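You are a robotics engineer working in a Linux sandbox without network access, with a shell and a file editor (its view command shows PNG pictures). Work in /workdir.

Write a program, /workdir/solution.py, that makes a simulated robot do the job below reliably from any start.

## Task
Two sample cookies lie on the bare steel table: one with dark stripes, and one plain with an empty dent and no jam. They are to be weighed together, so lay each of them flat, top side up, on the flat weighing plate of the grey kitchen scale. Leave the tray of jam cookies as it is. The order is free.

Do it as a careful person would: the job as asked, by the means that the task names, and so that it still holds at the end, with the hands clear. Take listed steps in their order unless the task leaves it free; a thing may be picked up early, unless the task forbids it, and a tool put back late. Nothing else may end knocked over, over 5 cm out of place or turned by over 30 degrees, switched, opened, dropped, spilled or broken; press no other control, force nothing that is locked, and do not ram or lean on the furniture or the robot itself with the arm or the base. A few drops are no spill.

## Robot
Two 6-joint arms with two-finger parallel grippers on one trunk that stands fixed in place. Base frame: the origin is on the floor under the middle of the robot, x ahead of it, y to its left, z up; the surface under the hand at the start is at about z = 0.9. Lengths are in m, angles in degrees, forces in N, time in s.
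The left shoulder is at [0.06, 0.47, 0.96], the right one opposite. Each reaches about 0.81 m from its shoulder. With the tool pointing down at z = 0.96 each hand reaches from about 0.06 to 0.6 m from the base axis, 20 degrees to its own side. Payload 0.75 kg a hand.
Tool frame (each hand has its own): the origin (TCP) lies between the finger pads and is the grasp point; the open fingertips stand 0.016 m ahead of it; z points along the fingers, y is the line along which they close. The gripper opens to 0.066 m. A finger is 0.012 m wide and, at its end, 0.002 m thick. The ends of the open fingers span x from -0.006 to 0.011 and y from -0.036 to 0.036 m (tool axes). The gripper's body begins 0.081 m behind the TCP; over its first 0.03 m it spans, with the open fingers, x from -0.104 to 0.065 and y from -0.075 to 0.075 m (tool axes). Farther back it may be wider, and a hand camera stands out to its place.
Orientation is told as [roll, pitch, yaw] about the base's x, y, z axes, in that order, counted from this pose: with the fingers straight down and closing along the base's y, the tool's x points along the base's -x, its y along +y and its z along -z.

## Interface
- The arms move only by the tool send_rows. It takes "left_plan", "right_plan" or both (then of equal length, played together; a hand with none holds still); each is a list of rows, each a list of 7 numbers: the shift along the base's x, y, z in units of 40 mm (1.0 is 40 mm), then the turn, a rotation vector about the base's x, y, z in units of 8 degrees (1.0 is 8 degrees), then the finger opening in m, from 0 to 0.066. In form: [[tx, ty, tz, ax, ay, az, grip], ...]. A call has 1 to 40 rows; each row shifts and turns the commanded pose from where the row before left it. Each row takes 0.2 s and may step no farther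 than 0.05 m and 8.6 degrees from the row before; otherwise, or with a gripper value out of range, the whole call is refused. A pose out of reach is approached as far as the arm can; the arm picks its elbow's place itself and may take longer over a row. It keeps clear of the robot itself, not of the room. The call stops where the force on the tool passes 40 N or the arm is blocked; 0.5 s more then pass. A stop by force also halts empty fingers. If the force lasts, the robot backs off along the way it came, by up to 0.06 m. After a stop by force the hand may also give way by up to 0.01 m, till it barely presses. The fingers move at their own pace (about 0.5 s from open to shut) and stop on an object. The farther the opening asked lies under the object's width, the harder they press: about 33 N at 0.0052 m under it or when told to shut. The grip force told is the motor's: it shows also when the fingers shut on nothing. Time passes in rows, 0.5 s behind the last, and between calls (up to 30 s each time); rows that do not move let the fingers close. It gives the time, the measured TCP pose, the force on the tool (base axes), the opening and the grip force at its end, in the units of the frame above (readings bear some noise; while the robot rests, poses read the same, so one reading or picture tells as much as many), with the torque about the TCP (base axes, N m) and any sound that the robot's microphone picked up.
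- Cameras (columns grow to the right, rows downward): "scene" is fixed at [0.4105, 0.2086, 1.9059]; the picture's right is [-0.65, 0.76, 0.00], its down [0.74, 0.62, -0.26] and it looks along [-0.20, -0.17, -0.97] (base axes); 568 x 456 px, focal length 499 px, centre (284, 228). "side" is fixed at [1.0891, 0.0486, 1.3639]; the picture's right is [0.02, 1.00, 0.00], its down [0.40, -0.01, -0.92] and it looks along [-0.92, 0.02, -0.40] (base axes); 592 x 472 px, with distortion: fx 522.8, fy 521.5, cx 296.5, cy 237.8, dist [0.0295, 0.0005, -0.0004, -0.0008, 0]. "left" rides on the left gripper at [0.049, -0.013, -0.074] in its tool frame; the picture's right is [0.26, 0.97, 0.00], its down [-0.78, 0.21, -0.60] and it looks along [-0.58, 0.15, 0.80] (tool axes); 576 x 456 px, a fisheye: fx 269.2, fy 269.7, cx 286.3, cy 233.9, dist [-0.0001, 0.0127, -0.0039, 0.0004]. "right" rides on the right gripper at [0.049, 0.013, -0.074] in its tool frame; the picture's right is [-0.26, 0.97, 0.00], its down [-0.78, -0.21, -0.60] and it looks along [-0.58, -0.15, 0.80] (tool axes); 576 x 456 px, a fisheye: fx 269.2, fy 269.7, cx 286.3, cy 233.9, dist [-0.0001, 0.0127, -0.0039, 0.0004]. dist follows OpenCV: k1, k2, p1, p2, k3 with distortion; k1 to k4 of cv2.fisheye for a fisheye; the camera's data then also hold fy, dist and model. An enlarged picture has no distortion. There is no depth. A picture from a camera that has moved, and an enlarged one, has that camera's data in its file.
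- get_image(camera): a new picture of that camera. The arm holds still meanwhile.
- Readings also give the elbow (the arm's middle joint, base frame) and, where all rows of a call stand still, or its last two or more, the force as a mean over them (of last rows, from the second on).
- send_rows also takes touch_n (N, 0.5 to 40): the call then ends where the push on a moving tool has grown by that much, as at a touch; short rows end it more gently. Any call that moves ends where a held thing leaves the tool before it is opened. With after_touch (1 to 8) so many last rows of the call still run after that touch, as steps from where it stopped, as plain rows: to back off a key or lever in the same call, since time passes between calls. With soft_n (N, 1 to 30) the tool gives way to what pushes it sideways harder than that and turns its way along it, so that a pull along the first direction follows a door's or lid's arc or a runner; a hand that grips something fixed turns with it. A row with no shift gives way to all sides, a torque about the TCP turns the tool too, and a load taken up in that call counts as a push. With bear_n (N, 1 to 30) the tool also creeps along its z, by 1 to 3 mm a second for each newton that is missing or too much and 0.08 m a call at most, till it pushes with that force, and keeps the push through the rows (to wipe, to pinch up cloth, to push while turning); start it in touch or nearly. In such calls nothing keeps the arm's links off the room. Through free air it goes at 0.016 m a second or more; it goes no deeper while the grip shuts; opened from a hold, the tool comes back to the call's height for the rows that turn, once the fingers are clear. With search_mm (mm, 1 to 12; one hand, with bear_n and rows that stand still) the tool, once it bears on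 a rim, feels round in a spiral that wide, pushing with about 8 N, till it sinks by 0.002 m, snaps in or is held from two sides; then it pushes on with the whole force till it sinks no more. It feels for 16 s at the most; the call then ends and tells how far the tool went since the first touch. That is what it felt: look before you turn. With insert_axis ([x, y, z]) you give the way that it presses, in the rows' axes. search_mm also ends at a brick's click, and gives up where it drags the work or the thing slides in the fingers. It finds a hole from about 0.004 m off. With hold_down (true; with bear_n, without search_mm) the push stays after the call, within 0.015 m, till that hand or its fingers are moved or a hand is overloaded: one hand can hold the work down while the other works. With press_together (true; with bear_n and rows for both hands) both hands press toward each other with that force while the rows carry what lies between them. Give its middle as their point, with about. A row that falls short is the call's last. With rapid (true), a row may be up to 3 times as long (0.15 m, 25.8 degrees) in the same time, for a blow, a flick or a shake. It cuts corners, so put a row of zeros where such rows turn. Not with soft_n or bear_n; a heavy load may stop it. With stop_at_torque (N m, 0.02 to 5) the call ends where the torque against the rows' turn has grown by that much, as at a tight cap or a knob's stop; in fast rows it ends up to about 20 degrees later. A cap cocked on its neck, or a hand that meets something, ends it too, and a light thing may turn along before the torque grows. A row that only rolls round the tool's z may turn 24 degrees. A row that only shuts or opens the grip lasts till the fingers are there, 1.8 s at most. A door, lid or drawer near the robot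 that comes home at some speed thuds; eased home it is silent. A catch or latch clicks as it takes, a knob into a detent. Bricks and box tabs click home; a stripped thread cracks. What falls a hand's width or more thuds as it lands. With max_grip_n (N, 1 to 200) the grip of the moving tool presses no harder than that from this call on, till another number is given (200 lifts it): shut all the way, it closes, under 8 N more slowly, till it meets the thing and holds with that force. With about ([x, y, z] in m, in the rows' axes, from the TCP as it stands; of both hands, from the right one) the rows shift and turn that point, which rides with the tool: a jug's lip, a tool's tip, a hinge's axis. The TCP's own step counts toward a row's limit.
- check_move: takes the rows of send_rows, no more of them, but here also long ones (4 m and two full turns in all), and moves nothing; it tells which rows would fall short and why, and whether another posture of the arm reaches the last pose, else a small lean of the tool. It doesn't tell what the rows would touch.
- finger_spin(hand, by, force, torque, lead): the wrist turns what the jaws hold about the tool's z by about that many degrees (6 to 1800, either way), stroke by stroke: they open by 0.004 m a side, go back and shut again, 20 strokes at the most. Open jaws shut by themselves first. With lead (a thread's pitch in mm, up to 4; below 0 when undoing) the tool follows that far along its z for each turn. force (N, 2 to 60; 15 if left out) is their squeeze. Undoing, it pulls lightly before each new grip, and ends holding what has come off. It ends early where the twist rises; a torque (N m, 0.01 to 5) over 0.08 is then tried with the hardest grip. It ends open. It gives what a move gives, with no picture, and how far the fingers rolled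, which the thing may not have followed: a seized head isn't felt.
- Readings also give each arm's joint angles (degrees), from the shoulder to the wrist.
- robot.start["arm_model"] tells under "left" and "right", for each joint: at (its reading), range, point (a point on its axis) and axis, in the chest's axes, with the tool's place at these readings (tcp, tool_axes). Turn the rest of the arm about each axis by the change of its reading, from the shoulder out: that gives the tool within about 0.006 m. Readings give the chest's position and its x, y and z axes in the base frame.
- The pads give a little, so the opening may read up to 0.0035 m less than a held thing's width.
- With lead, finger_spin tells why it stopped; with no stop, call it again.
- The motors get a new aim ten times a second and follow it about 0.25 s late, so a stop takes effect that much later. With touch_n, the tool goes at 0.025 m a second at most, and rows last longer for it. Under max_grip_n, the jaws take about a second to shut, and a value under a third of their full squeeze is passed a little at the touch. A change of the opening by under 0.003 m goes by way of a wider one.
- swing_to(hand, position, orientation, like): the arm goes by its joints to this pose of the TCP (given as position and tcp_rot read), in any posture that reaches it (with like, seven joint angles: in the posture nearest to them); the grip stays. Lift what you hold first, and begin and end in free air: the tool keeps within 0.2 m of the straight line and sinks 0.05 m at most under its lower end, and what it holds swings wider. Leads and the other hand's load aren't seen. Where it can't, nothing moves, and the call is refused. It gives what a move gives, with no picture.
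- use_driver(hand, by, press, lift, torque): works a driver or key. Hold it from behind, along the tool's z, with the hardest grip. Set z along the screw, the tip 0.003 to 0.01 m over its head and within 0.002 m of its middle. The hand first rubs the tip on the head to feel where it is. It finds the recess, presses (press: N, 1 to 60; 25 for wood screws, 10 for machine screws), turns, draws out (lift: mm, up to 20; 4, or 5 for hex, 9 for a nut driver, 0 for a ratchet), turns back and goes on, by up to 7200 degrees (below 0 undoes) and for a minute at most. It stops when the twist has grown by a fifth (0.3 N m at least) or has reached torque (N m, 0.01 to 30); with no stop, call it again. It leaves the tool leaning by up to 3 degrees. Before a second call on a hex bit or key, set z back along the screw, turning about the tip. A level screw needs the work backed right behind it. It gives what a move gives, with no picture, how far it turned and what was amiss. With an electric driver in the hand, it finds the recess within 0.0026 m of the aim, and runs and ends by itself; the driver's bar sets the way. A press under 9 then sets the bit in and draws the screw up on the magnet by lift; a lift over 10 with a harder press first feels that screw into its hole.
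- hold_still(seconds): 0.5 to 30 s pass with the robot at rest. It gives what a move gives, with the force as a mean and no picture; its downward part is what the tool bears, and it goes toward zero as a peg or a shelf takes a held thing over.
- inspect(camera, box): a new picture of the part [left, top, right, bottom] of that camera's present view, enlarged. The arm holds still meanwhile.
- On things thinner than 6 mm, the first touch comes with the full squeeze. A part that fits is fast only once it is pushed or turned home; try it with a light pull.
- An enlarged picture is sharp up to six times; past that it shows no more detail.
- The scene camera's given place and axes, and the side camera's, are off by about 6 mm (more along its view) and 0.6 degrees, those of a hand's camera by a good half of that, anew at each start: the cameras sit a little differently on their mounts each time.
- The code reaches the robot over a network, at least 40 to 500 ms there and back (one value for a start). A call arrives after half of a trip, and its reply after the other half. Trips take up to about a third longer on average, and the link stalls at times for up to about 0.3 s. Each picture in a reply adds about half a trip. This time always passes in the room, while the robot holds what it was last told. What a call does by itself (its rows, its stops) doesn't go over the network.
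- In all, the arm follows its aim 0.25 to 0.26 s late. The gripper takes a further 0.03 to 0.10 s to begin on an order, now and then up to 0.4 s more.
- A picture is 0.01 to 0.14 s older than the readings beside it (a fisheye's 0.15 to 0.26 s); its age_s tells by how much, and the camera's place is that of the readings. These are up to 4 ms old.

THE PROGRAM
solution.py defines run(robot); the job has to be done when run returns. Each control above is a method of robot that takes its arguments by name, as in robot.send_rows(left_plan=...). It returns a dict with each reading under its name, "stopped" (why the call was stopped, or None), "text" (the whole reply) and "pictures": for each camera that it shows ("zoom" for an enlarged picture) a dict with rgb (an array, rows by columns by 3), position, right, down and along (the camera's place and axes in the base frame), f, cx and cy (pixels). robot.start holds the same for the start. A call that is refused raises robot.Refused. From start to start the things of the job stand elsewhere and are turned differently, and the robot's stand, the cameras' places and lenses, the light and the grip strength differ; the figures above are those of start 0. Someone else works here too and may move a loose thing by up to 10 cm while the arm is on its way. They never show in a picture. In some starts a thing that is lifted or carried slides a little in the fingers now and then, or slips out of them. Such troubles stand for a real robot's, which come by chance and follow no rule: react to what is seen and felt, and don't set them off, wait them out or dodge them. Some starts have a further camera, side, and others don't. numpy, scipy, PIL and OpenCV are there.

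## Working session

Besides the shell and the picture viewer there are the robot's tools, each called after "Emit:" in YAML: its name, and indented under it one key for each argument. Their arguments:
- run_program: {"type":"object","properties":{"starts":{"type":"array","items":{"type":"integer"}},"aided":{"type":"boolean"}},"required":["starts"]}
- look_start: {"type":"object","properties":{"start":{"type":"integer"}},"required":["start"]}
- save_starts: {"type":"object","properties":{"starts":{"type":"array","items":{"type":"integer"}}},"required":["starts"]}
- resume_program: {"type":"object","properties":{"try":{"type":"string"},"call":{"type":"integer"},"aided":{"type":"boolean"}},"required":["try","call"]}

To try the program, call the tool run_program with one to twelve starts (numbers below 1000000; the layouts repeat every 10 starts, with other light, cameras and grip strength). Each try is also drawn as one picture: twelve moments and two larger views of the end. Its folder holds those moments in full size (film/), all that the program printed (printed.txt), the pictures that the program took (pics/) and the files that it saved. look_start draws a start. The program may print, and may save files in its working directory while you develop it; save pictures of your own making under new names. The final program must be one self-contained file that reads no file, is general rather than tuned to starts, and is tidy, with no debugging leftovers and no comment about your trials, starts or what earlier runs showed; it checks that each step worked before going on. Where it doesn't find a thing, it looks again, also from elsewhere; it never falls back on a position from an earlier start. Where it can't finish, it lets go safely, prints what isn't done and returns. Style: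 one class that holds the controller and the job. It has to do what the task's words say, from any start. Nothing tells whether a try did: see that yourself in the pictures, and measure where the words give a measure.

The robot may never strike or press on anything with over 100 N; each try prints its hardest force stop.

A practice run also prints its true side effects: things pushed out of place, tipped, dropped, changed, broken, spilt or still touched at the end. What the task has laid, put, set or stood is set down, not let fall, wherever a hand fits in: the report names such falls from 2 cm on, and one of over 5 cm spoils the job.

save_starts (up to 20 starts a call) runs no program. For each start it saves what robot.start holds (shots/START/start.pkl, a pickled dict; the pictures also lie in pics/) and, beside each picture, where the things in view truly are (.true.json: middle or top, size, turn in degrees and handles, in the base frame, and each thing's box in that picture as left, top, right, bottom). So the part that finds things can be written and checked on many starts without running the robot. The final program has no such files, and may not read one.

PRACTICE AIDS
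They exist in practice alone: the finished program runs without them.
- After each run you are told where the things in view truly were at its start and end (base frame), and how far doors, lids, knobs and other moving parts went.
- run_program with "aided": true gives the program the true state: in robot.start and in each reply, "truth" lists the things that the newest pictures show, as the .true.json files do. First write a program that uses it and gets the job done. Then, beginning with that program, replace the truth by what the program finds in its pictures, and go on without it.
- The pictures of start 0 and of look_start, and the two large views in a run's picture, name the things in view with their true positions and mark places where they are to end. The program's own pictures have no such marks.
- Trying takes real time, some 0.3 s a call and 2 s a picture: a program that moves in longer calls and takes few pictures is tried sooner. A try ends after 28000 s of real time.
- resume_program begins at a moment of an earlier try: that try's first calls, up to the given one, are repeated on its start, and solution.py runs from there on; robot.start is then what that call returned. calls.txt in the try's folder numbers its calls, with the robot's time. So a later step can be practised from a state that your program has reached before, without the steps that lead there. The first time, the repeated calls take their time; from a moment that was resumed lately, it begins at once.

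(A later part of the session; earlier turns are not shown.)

```bash
cd /workdir && ls . dev runs | head -80 && cat dev/main.py
```

```text
.:
dev
pics
runs
shots
solution.py
start0

dev:
a.png
base.py
base2.py
e1.py
e2.py
e3.py
e4.py
e5.py
e6.py
expo.py
geo.py
harness.py
l1.txt
l2.txt
list.py
m_left0.png
m_left1.png
m_right0.png
m_right1.png
m_scene0.png
m_scene1.png
m_side0.png
m_side1.png
main.py
main_v1.py
mont.py
pnp.py
show.py
st4.py
st5.py
st6.py
st7.py
t1.py
t2.py
t3.py
v1.py
v_a1.png
v_a2.png
v_a3.png
v_a4.png
v_a5.png
v_a6.png

runs:
002_start0
003_start0
004_start0
007_start0
007_start1
007_start14
007_start2
007_start3
007_start5
007_start6
007_start7
007_start8
007_start9
008_start1
008_start2
009_start1
010_start0
010_start5
010_start6
011_start1
012_start1
013_start1
014_start3
014_start5
014_start6
015_start13
015_start23
"""Lay the striped and the plain sample cookie on the plate of the kitchen scale.

A cookie is a little wider than the open gripper, so it is held by its rim just behind its
middle: the levelled fingertips glide over the table until the cookie sits between them,
and then close. Hand positions are those of the point between the fingertips.
"""
from collections import namedtuple

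import cv2
import numpy as np
from scipy import ndimage
from scipy.spatial.transform import Rotation

HANDS = ("left", "right")
KINDS = ("striped", "plain")
CAMERA_AXES = ("right", "down", "along")

TABLE_Z = 0.9
TABLE_MIDDLE, TABLE_HALF = np.array([0.46, 0.0]), np.array([0.28, 0.66])
COOKIE_RADIUS, RIM_HEIGHT = 0.036, 0.008

# The scale in its own frame: origin at the plate's middle, x away from the display.
SCALE_HEIGHT = 0.018
PLATE_HALF = np.array([0.070, 0.073])
BODY_MIDDLE, BODY_HALF = np.array([-0.018, 0.0]), np.array([0.110, 0.085])
DISPLAY_MIDDLE, DISPLAY_HALF = np.array([-0.104, 0.0]), np.array([0.012, 0.030])
BUTTON_MIDDLE, BUTTON_RADIUS = np.array([-0.104, -0.055]), 0.009
SLOT = np.array([0.027, 0.030])

TOOL_DOWN = np.diag([-1.0, 1.0, -1.0])
TIP = np.array([0.0025, 0.0, 0.016])
FINGER_CORNER = np.array([0.005, 0.0335])
ARM_LENGTH, HAND_LENGTH = 0.606, 0.216
OPEN, GOOD_GRIP, SHUT = 0.066, 0.0625, 0.055
GENTLE_N, FIRM_N = 5, 19
GRIP_OFFSET = 0.014
ROUNDS = 16

Cookie = namedtuple("Cookie", "kind xy score")
Scale = namedtuple("Scale", "xy yaw score")
View = namedtuple("View", "rgb valid grid pitch")
Approach = namedtuple("Approach", "hand heading lean travel")


class CookieWeigher:
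    """The controller for both arms, the vision and the job."""

    def __init__(self, robot):
        self.robot = robot
        self.reading = robot.start
        self.aim = {hand: self.pose(hand) for hand in HANDS}
        self.opening = dict.fromkeys(HANDS, OPEN)
        self.shoulder = {hand: np.array(robot.start["arm_model"][hand]["point"][0][:2])
                         for hand in HANDS}
        self.mount_error = {hand: np.zeros(3) for hand in HANDS}
        self.scale = None
        self.cookies = {}
        self.jam = []

    # ---------------------------------------------------------------- geometry

    @staticmethod
    def turn(degrees):
        """The planar rotation; its columns point ahead and to the left."""
        c, s = np.cos(np.radians(degrees)), np.sin(np.radians(degrees))
        return np.array([[c, -s], [s, c]])

    @staticmethod
    def box_distance(points, middle, half, corner=0.0):
        """Signed distance to a rectangle with rounded corners, negative inside."""
        q = np.abs(points - middle) - half + corner
        return np.linalg.norm(np.maximum(q, 0), axis=-1) + np.minimum(q.max(axis=-1), 0) - corner

    @staticmethod
    def disc_distance(points, middle, radius):
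        return np.linalg.norm(points - middle, axis=-1) - radius

    @staticmethod
    def lattice(half, pitch):
        """Points on a regular grid around zero; rows go along x, columns along y."""
        nx, ny = np.ceil(np.broadcast_to(half, 2) / pitch).astype(int)
        return np.dstack(np.mgrid[-nx:nx + 1, -ny:ny + 1]) * pitch

    @staticmethod
    def attitude(heading, lean, roll=0.0):
        """Tool axes with the fingers leaning ahead by `lean` and rolled about the heading."""
        return Rotation.from_euler("yxz", [-lean, roll, heading], degrees=True).as_matrix() @ TOOL_DOWN

    def polar(self, hand, xy):
        """Distance and bearing of a place from a hand's shoulder."""
        dx, dy = xy[:2] - self.shoulder[hand]
        return np.hypot(dx, dy), np.degrees(np.arctan2(dy, dx))

    def lean_to_reach(self, hand, xy, heading):
        """The least lean with which a hand can work at a place; infinite if it cannot."""
        for lean in range(8, 31):
            wrist = xy - HAND_LENGTH * np.sin(np.radians(lean)) * self.turn(heading)[:, 0]
            rise = TABLE_Z + 0.055 + HAND_LENGTH * np.cos(np.radians(lean)) - self.reading["chest position"][2]
            if np.hypot(self.polar(hand, wrist)[0] + 0.018, rise) < ARM_LENGTH:
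                return lean
        return np.inf

    def in_scale_frame(self, xy):
        return (xy - self.scale.xy) @ self.turn(self.scale.yaw)

    def scale_distance(self, xy):
        return self.box_distance(self.in_scale_frame(xy), BODY_MIDDLE, BODY_HALF)

    def support_height(self, xy):
        """Height above the table of what lies under a place."""
        return SCALE_HEIGHT if self.scale_distance(xy) < 0 else 0.0

    def plate_margin(self, xy):
        """How far the rim of a cookie at xy stays inside the weighing plate."""
        return -self.box_distance(self.in_scale_frame(xy), 0, PLATE_HALF) - COOKIE_RADIUS

    def clearance(self, points, cookie):
        """Distance from each point to whatever stands around a cookie."""
        gaps = [self.disc_distance(points, other.xy, COOKIE_RADIUS)
                for other in self.cookies.values() if other is not cookie]
        gaps += [self.disc_distance(points, xy, 2 * COOKIE_RADIUS) for xy in self.jam]
        gaps.append(self.disc_distance(self.in_scale_frame(points), BUTTON_MIDDLE, 2 * BUTTON_RADIUS))
        if not self.support_height(cookie.xy):
            gaps.append(self.scale_distance(points))
        return np.min(gaps, axis=0)

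    # ------------------------------------------------------------------ vision

    @staticmethod
    def project(picture, xy, z):
        """Pixels at which points at height z show in a picture."""
        points = np.concatenate([xy, np.full_like(xy[..., :1], z)], axis=-1)
        seen = (points - picture["position"]) @ np.array([picture[axis] for axis in CAMERA_AXES]).T
        radius = np.linalg.norm(seen[..., :2], axis=-1) + 1e-12
        terms = picture.get("dist", ())
        if picture.get("model") == "fisheye":
            ideal = np.arctan2(radius, seen[..., 2])
        else:
            ideal, terms = radius / np.maximum(seen[..., 2], 1e-3), terms[:2]
        bent = ideal * (1 + sum(k * ideal ** (2 * i + 2) for i, k in enumerate(terms)))
        focal = [picture["f"], picture.get("fy", picture["f"])]
        return seen[..., :2] * (bent / radius)[..., None] * focal + [picture["cx"], picture["cy"]]

    @staticmethod
    def swivel(picture, rotation, pivot):
        """The same picture with its camera turned about a point."""
        turned = {axis: rotation @ picture[axis] for axis in CAMERA_AXES}
        return {**picture, **turned, "position": pivot + rotation @ (picture["position"] - pivot)}

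    def top_view(self, picture, middle, half, pitch, z):
        """A picture redrawn as a map of the level plane at height z."""
        grid = middle + self.lattice(half, pitch)
        pixels = (self.project(picture, grid, z) - 0.5).clip(-9, 9999).astype(np.float32)
        rows, columns = picture["rgb"].shape[:2]
        valid = np.all((pixels >= 0) & (pixels <= [columns - 1, rows - 1]), axis=-1)
        rgb = cv2.remap(np.asarray(picture["rgb"], np.float32), pixels, None, cv2.INTER_LINEAR,
                        borderMode=cv2.BORDER_REPLICATE)
        return View(rgb, valid, grid, pitch)

    @staticmethod
    def edges(view, colour, blur, faint):
        """Complex gradients of a mix of the log colours, of length 1 where well over `faint`."""
        smooth = cv2.GaussianBlur(np.log(view.rgb + 15) @ colour, (0, 0), blur / view.pitch)
        slope = np.dstack(np.gradient(smooth, view.pitch)) @ [1, 1j]
        return slope * view.valid / np.hypot(np.abs(slope), faint)

    @staticmethod
    def outline_fit(view, edges, distance, width, either_way=False):
        """For each place, how well the edges follow a shape given by its signed distance."""
        band = np.exp(-0.5 * (distance / width) ** 2)
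        normals = np.dstack(np.gradient(distance, view.pitch)) @ [1, 1j]
        if either_way:
            edges, normals = edges ** 2, normals ** 2
        kernel = normals * band / band.sum()
        return sum(cv2.filter2D(np.float32(part(edges)), -1, np.float32(part(kernel)),
                                borderType=cv2.BORDER_CONSTANT) for part in (np.real, np.imag))

    @staticmethod
    def best_place(view, scores):
        return view.grid.reshape(-1, 2)[scores.argmax()]

    @staticmethod
    def cookie_kind(view, xy):
        """Tells the cookies apart by where their tops are dark."""
        radius = np.linalg.norm(view.grid - xy, axis=-1)
        top = (radius < 0.028) & view.valid
        if not view.valid[radius < 0.022].all():
            return None
        green, radius = view.rgb[top, 1], radius[top]
        dark = green < 0.58 * np.percentile(green, 85)
        middle, around = dark[radius < 0.012].mean(), dark[radius > 0.02].mean()
        if middle < 0.08 and around < 0.08:
            return "plain"
        if around > 0.12 and 0.1 < middle < around + 0.4:
            return "striped"
        return "jam" if middle > 0.4 else None

    def cookies_in(self, view, least):
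        """All discs of a cookie's size that are yellower than their ground, the clearest first."""
        rim = self.disc_distance(self.lattice(COOKIE_RADIUS + 0.006, view.pitch), 0, COOKIE_RADIUS)
        yellow = self.outline_fit(view, self.edges(view, [0.5, 0.5, -1], 0.002, 12), -rim, 0.0015)
        shade = self.outline_fit(view, self.edges(view, [0, 1, 0], 0.002, 12), rim, 0.0015, True)
        # Glare bleaches the colour, and then the brightness has to help.
        scores = np.maximum(yellow, np.minimum((yellow + shade) / 2, 2 * yellow))
        peaks = (scores > least) & (scores == ndimage.maximum_filter(scores, int(0.06 / view.pitch)))
        found = [Cookie(self.cookie_kind(view, xy), xy, score)
                 for xy, score in zip(view.grid[peaks], scores[peaks])]
        return sorted(found, key=lambda cookie: -cookie.score)

    def find_cookie(self, picture, kind, near, z, least):
        """The cookie of one kind close to where it is expected, or None."""
        view = self.top_view(picture, near, 0.085, 0.001, z)
        return next((cookie for cookie in self.cookies_in(view, least)
                     if cookie.kind == kind and np.linalg.norm(cookie.xy - near) < 0.045), None)

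    def match_scale(self, view, yaws):
        """The best fit of the scale's outline, green display and dark button."""
        shade = self.edges(view, [0, 1, 0], 0.7 * view.pitch, 8)
        green = self.edges(view, [-0.5, 1, -0.5], 0.7 * view.pitch, 8)
        fits = []
        for yaw in yaws:
            local = self.lattice(0.16, view.pitch) @ self.turn(yaw)
            parts = ((shade, self.box_distance(local, BODY_MIDDLE, BODY_HALF, 0.02), True),
                     (green, -self.box_distance(local, DISPLAY_MIDDLE, DISPLAY_HALF), False),
                     (shade, self.disc_distance(local, BUTTON_MIDDLE, BUTTON_RADIUS), False))
            scores = np.cbrt(np.prod([self.outline_fit(view, edges, distance, view.pitch, either_way).clip(0)
                                      for edges, distance, either_way in parts], axis=0))
            fits.append(Scale(self.best_place(view, scores), float(yaw), scores.max()))
        return max(fits, key=lambda fit: fit.score)

    def find_scale(self, picture):
        z = TABLE_Z + SCALE_HEIGHT
        rough = self.match_scale(self.top_view(picture, TABLE_MIDDLE, TABLE_HALF, 0.003, z), range(-180, 180, 4))
        if rough.score < 0.4:
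            return None
        return self.match_scale(self.top_view(picture, rough.xy, 0.165, 0.001, z),
                                rough.yaw + np.arange(-3, 3.1, 0.75))

    def picture(self, camera, box=None):
        """A new picture, or a part of it enlarged, with a hand camera's place corrected."""
        if box is None:
            picture = self.robot.get_image(camera=camera)["pictures"][camera]
        else:
            picture = self.robot.inspect(camera=camera, box=box)["pictures"]["zoom"]
        shift = self.pose(camera)[1] @ self.mount_error[camera] if camera in HANDS else np.zeros(3)
        return {**picture, "position": picture["position"] - shift}

    def close_up(self, camera, wide, xy, half, z):
        """An enlarged picture around a place, which `wide` shows from the same viewpoint."""
        pixels = self.project(wide, xy + self.lattice(half, half).reshape(-1, 2), z)
        size = wide["rgb"].shape[1::-1]
        low, high = pixels.min(axis=0).clip(0, size), pixels.max(axis=0).clip(0, size)
        return self.picture(camera, [int(v) for v in (*low, *high)] if (high - low).min() > 16 else None)

    def calibrate(self, hand, picture):
        """Measures how a hand's camera sits on its mount from where it sees the open fingertips."""
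        tip, axes = self.pose(hand)
        in_tool_axes = self.swivel(picture, axes.T, tip)
        x, y = np.moveaxis(self.lattice(0.008, 0.0004), -1, 0)
        errors = []
        for side in (-1, 1):
            corner = tip[:2] + FINGER_CORNER * [1, side]
            view = self.top_view(in_tool_axes, corner, 0.02, 0.0004, tip[2])
            wedge = np.maximum(-side * y, 0.85 * x + 0.53 * side * y)
            scores = self.outline_fit(view, self.edges(view, [0, 1, 0], 0.0005, 200), wedge, 0.0004)
            errors.append(self.best_place(view, scores) - corner)
        if np.all(np.abs(errors[0] - errors[1]) < [0.002, 0.011]):
            self.mount_error[hand] = self.mount_error[hand] + [*np.mean(errors, axis=0), 0]
        return errors

    def take_in(self, picture):
        """Adds what a picture shows to what is known; true once everything is found."""
        self.scale = self.scale or self.find_scale(picture)
        view = self.top_view(picture, TABLE_MIDDLE, TABLE_HALF, 0.002, TABLE_Z + SCALE_HEIGHT)
        for rough in self.cookies_in(view, 0.5):
            if rough.kind == "jam":
                self.jam.append(rough.xy)
            elif rough.kind in KINDS and rough.kind not in self.cookies:
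                z = TABLE_Z + RIM_HEIGHT + (self.support_height(rough.xy) if self.scale else 0)
                self.cookies[rough.kind] = self.find_cookie(picture, rough.kind, rough.xy, z, 0.4) or rough
        return self.scale is not None and len(self.cookies) == len(KINDS)

    def survey(self):
        """Finds the scale and the cookies afresh; what the fixed cameras miss, the hands look for."""
< truncated lines 366-419 >
        self.send(hand, [self.row(hand, shift, spin / count) for shift in np.diff(path, axis=0)])
        self.aim[hand] = goal, axes
        if np.linalg.norm(self.lag(hand)) > 0.04:
            self.aim[hand] = self.pose(hand)
            raise RuntimeError(f"the {hand} hand fell short of its goal")

    def creep(self, hand, goal, step=0.005):
        """Goes on to a goal the way the hand came, aiming beyond it by the present lag."""
        self.move(hand, goal - self.lag(hand), step=step)

    def press(self, hand, force, axes):
        """Turns the hand about its fingertips while they bear down lightly."""
        tip, before = self.aim[hand]
        rows = [self.row(hand, (before - axes) @ TIP, self.spin_to(hand, axes))] + [self.row(hand)] * 5
        self.send(hand, rows, bear_n=force, insert_axis=[0, 0, -1])
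        self.aim[hand] = np.r_[tip[:2], self.tip(hand)[2] - 0.01], axes

    def lift(self, hand, z):
        for _ in range(4):
            if self.tip(hand)[2] < z - 0.004:
                self.move(hand, [*self.aim[hand][0][:2], z + max(0.013, -self.lag(hand)[2])], step=0.01)

    def lower(self, hand, xy, lowest):
        """Steps down over xy till the hand sinks no more or is as low as `lowest`."""
        while self.tip(hand)[2] > lowest and self.lag(hand)[2] < 0.022:
            before = self.tip(hand)
            sideways = (0.6 * (xy - before[:2])).clip(-0.003, 0.003)
            self.move(hand, self.aim[hand][0] + [*sideways, -0.002])
            if before[2] - self.tip(hand)[2] < 0.0008 and self.reading[f"{hand}_ft_force"][2] > 10:
                return

    def back_off(self, hand, back, up):
        """Moves the hand up and away from where its fingers lean."""
        tip, axes = self.aim[hand]
        self.move(hand, tip + back * np.cross([0, 0, 1], axes[:, 1]) + [0, 0, up], step=0.01)

    def set_fingers(self, hand, opening, force=200):
        self.opening[hand] = opening
        self.send(hand, [self.row(hand)] * 3, max_grip_n=force)

    def held_width(self, hand):
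        """The width of what the fingers press on, or zero."""
        width = self.reading[f"{hand}_width"]
        return width if width > SHUT - 0.002 and self.reading[f"{hand}_gripper_force"] > 2.5 else 0.0

    def park(self, hand):
        """Lifts the empty hand and folds the arm over the robot's own deck."""
        self.opening[hand] = OPEN
        if self.tip(hand)[2] < TABLE_Z + 0.055:
            self.back_off(hand, 0.012, 0.04)
        distance, bearing = self.polar(hand, self.tip(hand))
        if self.tip(hand)[2] < TABLE_Z + 0.09:
            self.move(hand, [*(self.shoulder[hand] + (distance - 0.04) * self.turn(bearing)[:, 0]), TABLE_Z + 0.12])
        heading = -70 * np.sign(self.shoulder[hand][1])
        rest = self.shoulder[hand] + 0.27 * self.turn(heading)[:, 0]
        self.move(hand, [*rest, TABLE_Z + 0.14], self.attitude(heading, 5))
        if np.linalg.norm(self.lag(hand)) > 0.007:
            self.aim[hand] = self.pose(hand)

    # ------------------------------------------------------------------ taking

    def free_travel(self, cookie, heading):
        """How far past a cookie's middle the fingertips can glide before anything is bumped."""
        ahead, left = self.turn(heading).T
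        along = np.arange(-0.08, 0.043, 0.002)
        tips = cookie.xy + np.outer(along, ahead)
        pushed = cookie.xy + np.outer(np.maximum(along + GRIP_OFFSET, 0), ahead)
        gaps = self.clearance(pushed, cookie)
        blocked = gaps < min(gaps[0], COOKIE_RADIUS + 0.004) - 0.005
        for side in (-0.036, 0.036):
            blocked |= self.clearance(tips + side * left, cookie) < 0.007
        return along[blocked.argmax() if blocked.any() else -1]

    def choose_approach(self, cookie, slot):
        """The hand and the heading, near the arm's own, that leave the most room for gripping."""
        choices = []
        for hand in HANDS:
            distance, natural = self.polar(hand, cookie.xy)
            for swerve in range(-60, 61, 5):
                heading = natural + swerve
                travel = self.free_travel(cookie, heading)
                farthest = cookie.xy + max(travel - 0.02, 0) * self.turn(heading)[:, 0]
                lean = max(self.lean_to_reach(hand, farthest, heading),
                           self.lean_to_reach(hand, slot, self.polar(hand, slot)[1]))
                room = min(travel, 0) + travel / 3
                merit = room - 1.5e-4 * abs(swerve) - 3e-4 * lean - 0.05 * distance
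                choices.append((merit, Approach(hand, heading, lean, travel)))
        merit, approach = max(choices)
        if merit == -np.inf or approach.travel < -0.025:
            raise RuntimeError("the fingers cannot get at it")
        return approach

    def bare_spot(self, cookie, heading):
        """Offset from a cookie to a place where both fingertips come down on bare table."""
        frame = self.turn(heading)
        offsets = self.lattice(0.15, 0.01).reshape(-1, 2) - [0.05, 0]
        offsets = offsets[offsets[:, 0] < 0.005]
        fingers = cookie.xy + (offsets[:, None] + [[0, -0.034], [0, 0.034]]) @ frame.T
        gaps = np.min([self.clearance(fingers, cookie), self.scale_distance(fingers),
                       self.disc_distance(fingers, cookie.xy, COOKIE_RADIUS)], axis=0)
        # The table surely reaches as near to the robot as the things that stand on it.
        front = min(cookie.xy[0] - 0.02, self.scale.xy[0] - 0.11)
        room = np.minimum(gaps - 0.022, fingers[..., 0] - front).min(axis=1)
        merit = 20 * np.minimum(room, 0) - np.linalg.norm(offsets - [-0.04, 0], axis=1)
        return frame @ offsets[merit.argmax()]

    def sight(self, hand, kind, near, z):
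        """Where the hand's own camera has a cookie whose rim is at height z."""
        wide = self.picture(hand)
        found = (self.find_cookie(wide, kind, near, z, 0.5)
                 or self.find_cookie(self.close_up(hand, wide, near, 0.06, z), kind, near, z, 0.25)
                 or self.find_cookie(wide, kind, near, z, 0.25))
        if not found:
            raise RuntimeError("it is not under the hand")
        return found.xy

    def level(self, approach, spot):
        """Touches the table and rolls the hand till both fingertips bear: (roll, table height)."""
        hand, heading, lean, _ = approach
        self.move(hand, [*spot, TABLE_Z + 0.065], step=0.02)
        self.calibrate(hand, self.picture(hand))
        self.move(hand, [*spot, TABLE_Z + 0.005], step=0.01)
        roll = 0.0
        for force, step in ((5, 0), (9, 4), (9, 2), (9, 1), (9, 0.5)):
            self.press(hand, force, self.attitude(heading, lean, roll))
            if abs(self.tip(hand)[2] - TABLE_Z) > 0.014:
                raise RuntimeError("the table was not felt where it should be")
            torque = self.reading[f"{hand}_ft_torque"][:2] @ self.turn(heading)[:, 0]
            roll += step * np.clip(torque / 0.35, -1, 1)
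        table_z = self.tip(hand)[2]
        self.move(hand, [*spot, table_z + 0.065], self.attitude(heading, lean, roll), step=0.02)
        return roll, table_z

    def grasp(self, approach, place, floor):
        """Glides just over the floor and grips the cookie; if it sits too far out, follows it."""
        hand, ahead = approach.hand, self.turn(approach.heading)[:, 0]
        for along, height, step in ((-0.075, 0.045, 0.02), (-0.07, 0.006, 0.01), (-0.052, 0.003, 0.008)):
            self.move(hand, [*(place + along * ahead), floor + height], step=step)
        for along, height in ((-0.048, 0.004), (-0.038, 0.003), (-0.027, 0.002)):
            self.creep(hand, [*(place + along * ahead), floor + height])
        stops = np.unique(np.minimum([0, 0.014, 0.028, 0.042], approach.travel))
        for along in stops:
            self.creep(hand, [*(place + along * ahead), floor + 0.002], step=0.0025)
            self.set_fingers(hand, SHUT, GENTLE_N)
            wanted = GOOD_GRIP if along < stops[-1] else SHUT
            if self.held_width(hand) > wanted:
                self.set_fingers(hand, SHUT - 0.004, FIRM_N)
                if self.held_width(hand) > wanted - 0.002:
                    return
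            self.release(hand)
        raise RuntimeError("the fingers closed without it")

    # ------------------------------------------------------------------ laying

    def carry(self, hand, goal, axes, table_z, to_cookie):
        """Takes the held cookie to a place, keeping it low over the table and the scale."""
        start, start_axes = self.tip(hand)[:2], self.aim[hand][1]
        spin = self.spin_to(hand, axes)
        legs = int(np.linalg.norm(goal - start) / 0.05) + 1
        for share in np.arange(1, legs + 1) / legs:
            xy = start + share * (goal - start)
            near_scale = self.scale_distance(xy + to_cookie) < COOKIE_RADIUS + 0.03
            z = table_z + 0.014 + SCALE_HEIGHT * near_scale
            self.lift(hand, z)
            self.move(hand, [*xy, z - np.clip(self.lag(hand)[2], -0.008, 0.008)],
                      Rotation.from_rotvec(share * spin, degrees=True).as_matrix() @ start_axes, step=0.013)
            if not self.held_width(hand):
                raise RuntimeError("it slipped out of the fingers")

    def find_slot(self, hand, slot, near, roll, z):
        self.picture(hand)
        return near

    def release(self, hand):
        """Opens the fingers; from a light grip that is nearly fully open, by way of a firmer one."""
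        self.set_fingers(hand, OPEN)
        for force in (FIRM_N + 5, 200):
            if self.held_width(hand):
                self.set_fingers(hand, SHUT, force)
                self.set_fingers(hand, OPEN)

    def transfer(self, approach, cookie, slot):
        """Takes one cookie and lays it at a place on the plate."""
        hand, heading, lean, _ = approach
        ahead, left = self.turn(heading).T
        support = self.support_height(cookie.xy)
        self.move(hand, [*(cookie.xy - 0.025 * ahead), TABLE_Z + 0.09], self.attitude(heading, lean))
        place = self.sight(hand, cookie.kind, cookie.xy, TABLE_Z + support + RIM_HEIGHT)
        roll, table_z = self.level(approach, place + self.bare_spot(cookie, heading))
        self.move(hand, [*(place - 0.012 * ahead), table_z + support + 0.04], step=0.02)
        rim_z = table_z + support + RIM_HEIGHT
        place = self.sight(hand, cookie.kind, place, rim_z)
        place = place - np.radians(roll) * (self.tip(hand)[2] - rim_z) * left
        self.grasp(approach, place, table_z + support)
        rest_z = self.tip(hand)[2] - support + SCALE_HEIGHT

        heading = self.polar(hand, slot)[1]
        ahead = self.turn(heading)[:, 0]
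        to_cookie = cookie.xy - place + GRIP_OFFSET * ahead
        self.carry(hand, slot - to_cookie - 0.02 * ahead, self.attitude(heading, lean, roll), table_z, to_cookie)
        seen_slot = self.find_slot(hand, slot, slot + place - cookie.xy, roll, table_z + SCALE_HEIGHT)
        goal = seen_slot - GRIP_OFFSET * ahead
        self.creep(hand, [*goal, rest_z + 0.006])
        self.lower(hand, goal, rest_z - 0.003)
        self.release(hand)
        self.back_off(hand, 0.012, 0.02)
        self.back_off(hand, 0.012, 0.045)

    # --------------------------------------------------------------------- job

    def unfinished(self):
        """The kinds of cookie that are not seen lying on the plate, clear of the other."""
        laid = [cookie for cookie in self.cookies.values() if self.scale and self.plate_margin(cookie.xy) > -0.002]
        if len(laid) == 2 and np.linalg.norm(laid[0].xy - laid[1].xy) < 2 * COOKIE_RADIUS - 0.005:
            laid = [max(laid, key=lambda cookie: cookie.xy[0])]
        return [kind for kind in KINDS if kind not in [cookie.kind for cookie in laid]]

    def plan(self, waiting):
        """The next cookie to move and its place: the two share a diagonal of the plate."""
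        frame = self.turn(self.scale.yaw)
        cookie = waiting[0]
        if len(waiting) < len(self.cookies):
            other = next(other for other in self.cookies.values() if other is not cookie)
            places = self.scale.xy + self.lattice(0.04, 0.001).reshape(-1, 2) @ frame.T
            gaps = np.linalg.norm(places - other.xy, axis=1) - 2 * COOKIE_RADIUS
            room = np.minimum(self.plate_margin(places), gaps)
            if room.max() > 0.002:
                return cookie, places[room.argmax()]
            orders = [(other, cookie)]
        else:
            on_scale = [cookie for cookie in waiting if self.support_height(cookie.xy)]
            orders = [(first, waiting[0] if first is waiting[-1] else waiting[-1])
                      for first in on_scale or waiting]

        def effort(choice):
            (first, second), corner = choice
            hands = [min(HANDS, key=lambda hand: self.polar(hand, each.xy)[0]) for each in (first, second)]
            reach, _ = self.polar(hands[0], self.scale.xy + corner)
            later_reach, bearing = self.polar(hands[1], self.scale.xy - corner)
            return max(reach, later_reach) - corner @ self.turn(bearing)[:, 0]

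        corners = [frame @ (SLOT * [x, y]) for x in (-1, 1) for y in (-1, 1)]
        (first, _), corner = min(((order, corner) for order in orders for corner in corners), key=effort)
        return first, self.scale.xy + corner

    def withdraw(self, hand):
        """Sets down whatever the hand still holds, lets go and parks it."""
        for _ in range(3):
            try:
                if self.held_width(hand):
                    self.lower(hand, self.tip(hand)[:2], TABLE_Z - 0.005)
                    self.release(hand)
                self.park(hand)
                return
            except (RuntimeError, self.robot.Refused) as trouble:
                print(f"Withdrawing the {hand} hand: {trouble}")

    def run(self):
        for hand in HANDS:
            self.calibrate(hand, self.robot.start["pictures"][hand])
        for hand in HANDS:
            self.withdraw(hand)
        self.survey()
        for _ in range(ROUNDS):
            waiting = [self.cookies[kind] for kind in self.unfinished() if kind in self.cookies]
            if not (waiting and self.scale):
                break
            cookie, slot = self.plan(waiting)
            approach = self.choose_approach(cookie, slot)
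            try:
                self.transfer(approach, cookie, slot)
            except (RuntimeError, self.robot.Refused) as trouble:
                print(f"Looking again for the {cookie.kind} cookie: {trouble}")
            self.withdraw(approach.hand)
            self.survey()
        for kind in self.unfinished():
            print(f"Not done: the {kind} cookie is not seen lying on the weighing plate.")
        if not self.unfinished():
            print("Both sample cookies lie on the weighing plate.")


def run(robot):
    CookieWeigher(robot).run()
```

```bash
cd /workdir && cat dev/harness.py && cat dev/show.py dev/geo.py dev/t1.py dev/t3.py
```

```text
import pickle, builtins
class Spy:
    def __init__(s,r): s.r=r; s.start=r.start; s.Refused=r.Refused; s.truth={}; s.log=[]; s.last=r.start; s.tag=''; s.up(r.start); s.n=0
    def up(s,o):
        t=o.get('truth') or []
        for x in (t['things'] if isinstance(t,dict) else t): s.truth[x['name']]=x
    def __getattr__(s,name):
        def call(**kw):
            o=getattr(s.r,name)(**kw); s.up(o); s.n+=1
            if 'left_position' in o: s.last=o
            for cam,p in (o.get('pictures') or {}).items():
                s.log.append(dict(tag=s.tag,cam=kw.get('camera'),zoom=cam=='zoom',pic=p,truth=dict(s.truth),read={k:v for k,v in s.last.items() if k not in('pictures','truth','text')}))
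            return o
        return call
NAME={'plain':'plain test cookie','striped':'striped cookie'}
mm=lambda v:'('+','.join(f'{x*1e3:.1f}' for x in np.atleast_1d(v))+')'
class Dev(CookieWeigher):
    def __init__(s,robot):
        s.mf=open('moves.txt','w'); s.rf=open('res.txt','w'); s.ev=[]; super().__init__(Spy(robot))
    def say(s,*a): print(*a,file=s.rf,flush=True); print('##',*a,file=s.mf,flush=True)
    def true(s,kind):
        t=s.robot.truth.get(NAME[kind]); return np.array(t['centre']) if t else np.full(3,np.nan)
    def line(s,h,tag):
        o=s.reading; F=s.turn(s.polar(h,s.tip(h))[1]); l=s.lag(h); f=np.array(o[h+'_ft_force'])
        print(s.robot.n,f"{o['time']:.1f}",h[0],tag,'tip',mm(s.tip(h)-[0,0,.9]),'lag',mm([*(l[:2]@F),l[2]]),'F',np.r_[f[:2]@F,f[2]].round(0),f'roll {np.degrees(s.pose(h)[1][2,1]):.1f} w',o[h+'_width'],o[h+'_gripper_force'],*o['text'].split('chest axes')[1].split('\n')[1:],file=s.mf,flush=True)
    def move(s,h,*a,**k):
        try: return super().move(h,*a,**k)
        finally: s.line(h,'mv')
    def set_fingers(s,h,*a,**k):
        try: return super().set_fingers(h,*a,**k)
        finally: s.line(h,'grip')
    def survey(s):
        s.robot.tag=('survey',); super().survey(); out='survey'
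        if s.scale:
            out+=f' scale {mm(s.scale.xy)} {s.scale.yaw}'
            for k,c in s.cookies.items(): out+=f' | {k} {c.score:.2f} rel{mm(s.in_scale_frame(c.xy))}'
        s.say(out)
    def sight(s,h,c,near,z):
        s.robot.tag=('sight',h,c.kind,near,z); r=super().sight(h,c,near,z); print('## sight',mm(r[0]),mm(r[1]),file=s.mf); return r
    def line_up(s,h,c,heading,lean):
        s.c=c; s.h=h; r=super().line_up(h,c,heading,lean)
        s.say(f' {h} {c.kind} head {heading:.0f} lean {lean} roll {r[1]:.1f} table {mm(s.table_reading[h]-.9)} place-true {mm((r[0]-s.true(c.kind)[:2])@s.turn(heading))}')
        s.ev.append(('lineup',h,c.kind,c.xy,heading,lean,r[0],r[1],s.true(c.kind))); return r
    def grasp(s,h,place,heading,floor):
        try: super().grasp(h,place,heading,floor)
        finally: s.say(f'  grasp z{mm(s.tip(h)[2]-floor)} w',s.reading[h+'_width'],s.reading[h+'_gripper_force'])
    def held_place(s,*a):
        near,z=a[-2:]
        s.robot.tag=('held',s.h,s.c.kind,near,z,tuple(s.scale)); r=super().held_place(*a)
        if s.robot.truth:
            s.picture(s.h)
            t=s.true(s.c.kind); ts=t[:2]-s.robot.truth['kitchen scale pan']['top'][:2]+s.scale.xy; F=s.turn(s.polar(s.h,near)[1])
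            s.say(f'  held dead-true {mm((near-ts)@F)} seen-true {None if r is None else mm((r-ts)@F)} z {t[2]} tilt',s.robot.truth[NAME[s.c.kind]]['tilt'],'w',s.reading[s.h+'_width'])
            s.ev.append(('held',s.h,near,r,ts,t,s.tip(s.h)))
        else: s.say('  held seen-dead',None if r is None else mm(r-near),'w',s.reading[s.h+'_width'])
        return r
    def transfer(s,h,c,slot):
        try: super().transfer(h,c,slot); s.say('  laid for',mm(s.in_scale_frame(slot)))
        except Exception as e: s.say('  FAIL call',s.robot.n,str(e)[:110]); raise
def run(robot):
    d=Dev(robot)
    try: d.run()
    finally: pickle.dump((d.robot.log,d.ev),open('log.pkl','wb'))
import pickle,sys,cv2,numpy as np
# usage: show.py out cols width run:idx ...
out,cols,w=sys.argv[1],int(sys.argv[2]),int(sys.argv[3]); C={}; ims=[]
for a in sys.argv[4:]:
    r,ii=a.split(':')
    if r not in C:
        L=pickle.load(open(f'runs/{r}/log.pkl','rb')); C[r]=L[0] if isinstance(L,tuple) else L
    for i in ii.split(','):
        im=C[r][int(i)]['pic']['rgb'][...,::-1]; h=int(w*0.79); k=min(w/im.shape[1],h/im.shape[0]); im=cv2.resize(im,(int(im.shape[1]*k),int(im.shape[0]*k)),interpolation=cv2.INTER_AREA)
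        c=np.zeros((h,w,3),np.uint8); c[:im.shape[0],:im.shape[1]]=im
        cv2.putText(c,r.replace('_start','/')+':'+i,(3,14),0,0.45,(0,0,255),1); ims.append(c)
while len(ims)%cols: ims.append(ims[0]*0)
cv2.imwrite(out,np.vstack([np.hstack(ims[i:i+cols]) for i in range(0,len(ims),cols)]))
import numpy as np, cv2
def axes(pic): return np.array([pic['right'],pic['down'],pic['along']],float)
def project(pic,P):
    q=(np.asarray(P,float)-pic['position'])@axes(pic).T
    x,y,z=q[...,0],q[...,1],q[...,2]
    if pic.get('model')=='fisheye':
        r=np.hypot(x,y)+1e-12; t=np.arctan2(r,z); k=pic['dist']
        s=t*(1+k[0]*t**2+k[1]*t**4+k[2]*t**6+k[3]*t**8)/r
    else:
        s=1/np.maximum(z,1e-6)
        if pic.get('model')=='radial':
            r2=(x*x+y*y)*s*s; s=s*(1+pic['dist'][0]*r2+pic['dist'][1]*r2*r2)
    return np.stack([pic['cx']+pic['f']*x*s,pic['cy']+pic.get('fy',pic['f'])*y*s],-1)
def top(pic,c,half,res,z):
    xs=c[0]+np.arange(-half[0],half[0]+1e-9,res); ys=c[1]+np.arange(-half[1],half[1]+1e-9,res)
    X,Y=np.meshgrid(xs,ys,indexing='ij'); uv=(project(pic,np.stack([X,Y,0*X+z],-1))-0.5).astype(np.float32)
    return cv2.remap(pic['rgb'],uv[...,0],uv[...,1],cv2.INTER_LINEAR)
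def things(t):
    if isinstance(t,dict): t=t['things']
    return {x['name']:x for x in t}
import pickle,glob,sys,json,time; sys.path.insert(0,'dev')
from main import *
from geo import things
c=CookieWeigher.__new__(CookieWeigher)
def test(name,pic,T):
    v=c.top_view(pic,TABLE_MIDDLE,TABLE_HALF,0.002,0.91); F=c.cookies_in(v,0.3); out=name
    for k,n in(('striped','striped cookie'),('plain','plain test cookie')):
        out+=f' |{k[0]}'
        for f in F:
            if f.kind==k: e=(f.xy-T[n]['centre'][:2])*1e3; out+=f' {f.score:.2f}'+(f'({e[0]:.0f},{e[1]:.0f})' if np.hypot(*e)<40 else 'X')
    t=time.time()
    v=c.top_view(pic,TABLE_MIDDLE,TABLE_HALF,0.003,0.918); s,S=c.match_scale(v,np.arange(-180,180,4)); e=(S.xy-T['kitchen scale pan']['top'][:2])*1e3
    t=time.time()-t
    s2,_=c.match_scale(v,np.arange(20,340,8))
    print(out,f'| scale {s:.2f} ({e[0]:.0f},{e[1]:.0f}) {S.yaw} false {s2:.2f} t{t:.1f}')
for s in (0,1,2,3,14,5,6,7,8,9):
    L=pickle.load(open(f'runs/007_start{s}/log.pkl','rb')); test(f'p{s}',L[0]['pic'],things(L[0]['truth']))
for s in range(20,36):
    T={}
    for f in glob.glob(f'shots/{s%10}/pics/*.true.json'): T.update(things(json.load(open(f))))
    test(f's{s}',pickle.load(open(f'shots/{s}/start.pkl','rb'))['pictures']['scene'],T)
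import pickle,sys,numpy as np,cv2,glob
sys.path.insert(0,'dev'); from main import *; from geo import things
W=CookieWeigher.__new__(CookieWeigher); W.mount_error={h:np.zeros(3) for h in HANDS}
def corners(read,h,p):
    W.reading=read; c=np.array(W.calibrate(h,p))*1e3; return [*c.mean(0),*(c[1]-c[0])]
for h in HANDS:
    R=[]
    for s in range(60):
        st=pickle.load(open(f'shots/{s}/start.pkl','rb')); R.append(corners(st,h,st['pictures'][h]))
    R=np.array(R); print(h,'mean',np.mean(R,0).round(1),'std',R.std(0).round(1),'min',R.min(0).round(1),'max',R.max(0).round(1))
L,_=pickle.load(open('runs/016_start3/log.pkl','rb'))
for h in HANDS:
    R=[corners(e['read'],h,e['pic']) for e in L if e['cam']==h and e['read'][h+'_width']>0.0655]
    print(h,np.percentile(R,[0,10,50,90,100],axis=0).round(1).tolist())
L,_=pickle.load(open('runs/010_start0/log.pkl','rb'))
print([round(float(W.find_cookie(L[i]['pic'],*L[i]['tag'][2:],0.1).score),2) for i in (26,27,32,33,34,35,36,37)])
for s in (0,1,2,3,14,5,6,7,8,9):
    L=pickle.load(open(f'runs/007_start{s}/log.pkl','rb')); out=f'{s}'
    for e in L:
        if e['tag'].startswith('hover'):
            k,n=('plain','plain test cookie') if 'right' in e['tag'] else ('striped','striped cookie'); T=things(e['truth'])
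            if n in T: c=W.find_cookie(e['pic'],k,np.array(T[n]['centre'][:2]),0.909,0.1); out+=f" {k[0]}{e['tag'][5]}:{c.score:.2f}" if c else f' {k[0]}:None'
    print(out,end=' | ')
```

```bash
cd /workdir && sed -n 268,345p dev/main.py
```

```text
            self.mount_error[hand] = self.mount_error[hand] + [*np.mean(errors, axis=0), 0]
        return errors

    def take_in(self, picture):
        """Adds what a picture shows to what is known; true once everything is found."""
        self.scale = self.scale or self.find_scale(picture)
        view = self.top_view(picture, TABLE_MIDDLE, TABLE_HALF, 0.002, TABLE_Z + SCALE_HEIGHT)
        for rough in self.cookies_in(view, 0.5):
            if rough.kind == "jam":
                self.jam.append(rough.xy)
            elif rough.kind in KINDS and rough.kind not in self.cookies:
                z = TABLE_Z + RIM_HEIGHT + (self.support_height(rough.xy) if self.scale else 0)
                self.cookies[rough.kind] = self.find_cookie(picture, rough.kind, rough.xy, z, 0.4) or rough
        return self.scale is not None and len(self.cookies) == len(KINDS)

    def survey(self):
        """Finds the scale and the cookies afresh; what the fixed cameras miss, the hands look for."""
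        self.scale, self.cookies, self.jam = None, {}, []
        for camera in ("scene", "scene", "side"):
            if camera in self.robot.start["pictures"] and self.take_in(self.picture(camera)):
                return
        for inward in (15, 50, -15):
            for hand in HANDS:
                heading = -inward * np.sign(self.shoulder[hand][1])
                outlook = self.shoulder[hand] + 0.42 * self.turn(heading)[:, 0]
                self.move(hand, [*outlook, TABLE_Z + 0.18], self.attitude(heading, 25))
                picture = self.picture(hand)
                self.park(hand)
                if self.take_in(picture):
                    return

    # ------------------------------------------------------------------ motion

    def pose(self, hand):
        """Measured place of the fingertips and the tool's axes."""
        turned = Rotation.from_euler("xyz", self.reading[f"{hand}_tcp_rot"], degrees=True)
        axes = turned.as_matrix() @ TOOL_DOWN
        return self.reading[f"{hand}_position"] + axes @ TIP, axes

    def tip(self, hand):
        return self.pose(hand)[0]

    def lag(self, hand):
        """How far joint friction keeps the fingertips from their aim."""
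        return self.tip(hand) - self.aim[hand][0]

    def row(self, hand, shift=(0, 0, 0), spin=(0, 0, 0)):
        return np.r_[np.divide(shift, 0.04), np.divide(spin, 8), self.opening[hand]].tolist()

    def send(self, hand, rows, **options):
        self.reading = self.robot.send_rows(**{f"{hand}_plan": rows}, **options)
        if self.reading["stopped"]:
            self.aim[hand] = self.pose(hand)
            raise RuntimeError(self.reading["stopped"])

    def spin_to(self, hand, axes):
        return Rotation.from_matrix(axes @ self.aim[hand][1].T).as_rotvec(degrees=True)

    def move(self, hand, goal, axes=None, step=0.03):
        """Aims the fingertips at a goal, going there on an arc around the shoulder."""
        start, start_axes = self.aim[hand]
        goal, axes = np.array(goal, float), start_axes if axes is None else axes
        spin = self.spin_to(hand, axes)
        ends = np.array([[*self.polar(hand, point), point[2]] for point in (start, goal)])
        length = np.linalg.norm((ends[1] - ends[0]) * [1, np.radians(ends[:, 0].max()), 1])
        count = int(np.clip(np.ceil(max(length / step, np.linalg.norm(spin) / 7)), 1, 40))
        path = []
        for share in np.linspace(0, 1, count + 1):
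            distance, bearing, z = ends[0] + share * (ends[1] - ends[0])
            xy = self.shoulder[hand] + distance * self.turn(bearing)[:, 0]
            path.append([*xy, z] - Rotation.from_rotvec(share * spin, degrees=True).apply(start_axes @ TIP))
        self.send(hand, [self.row(hand, shift, spin / count) for shift in np.diff(path, axis=0)])
        self.aim[hand] = goal, axes
        if np.linalg.norm(self.lag(hand)) > 0.04:
            self.aim[hand] = self.pose(hand)
            raise RuntimeError(f"the {hand} hand fell short of its goal")

    def creep(self, hand, goal, step=0.005):
```

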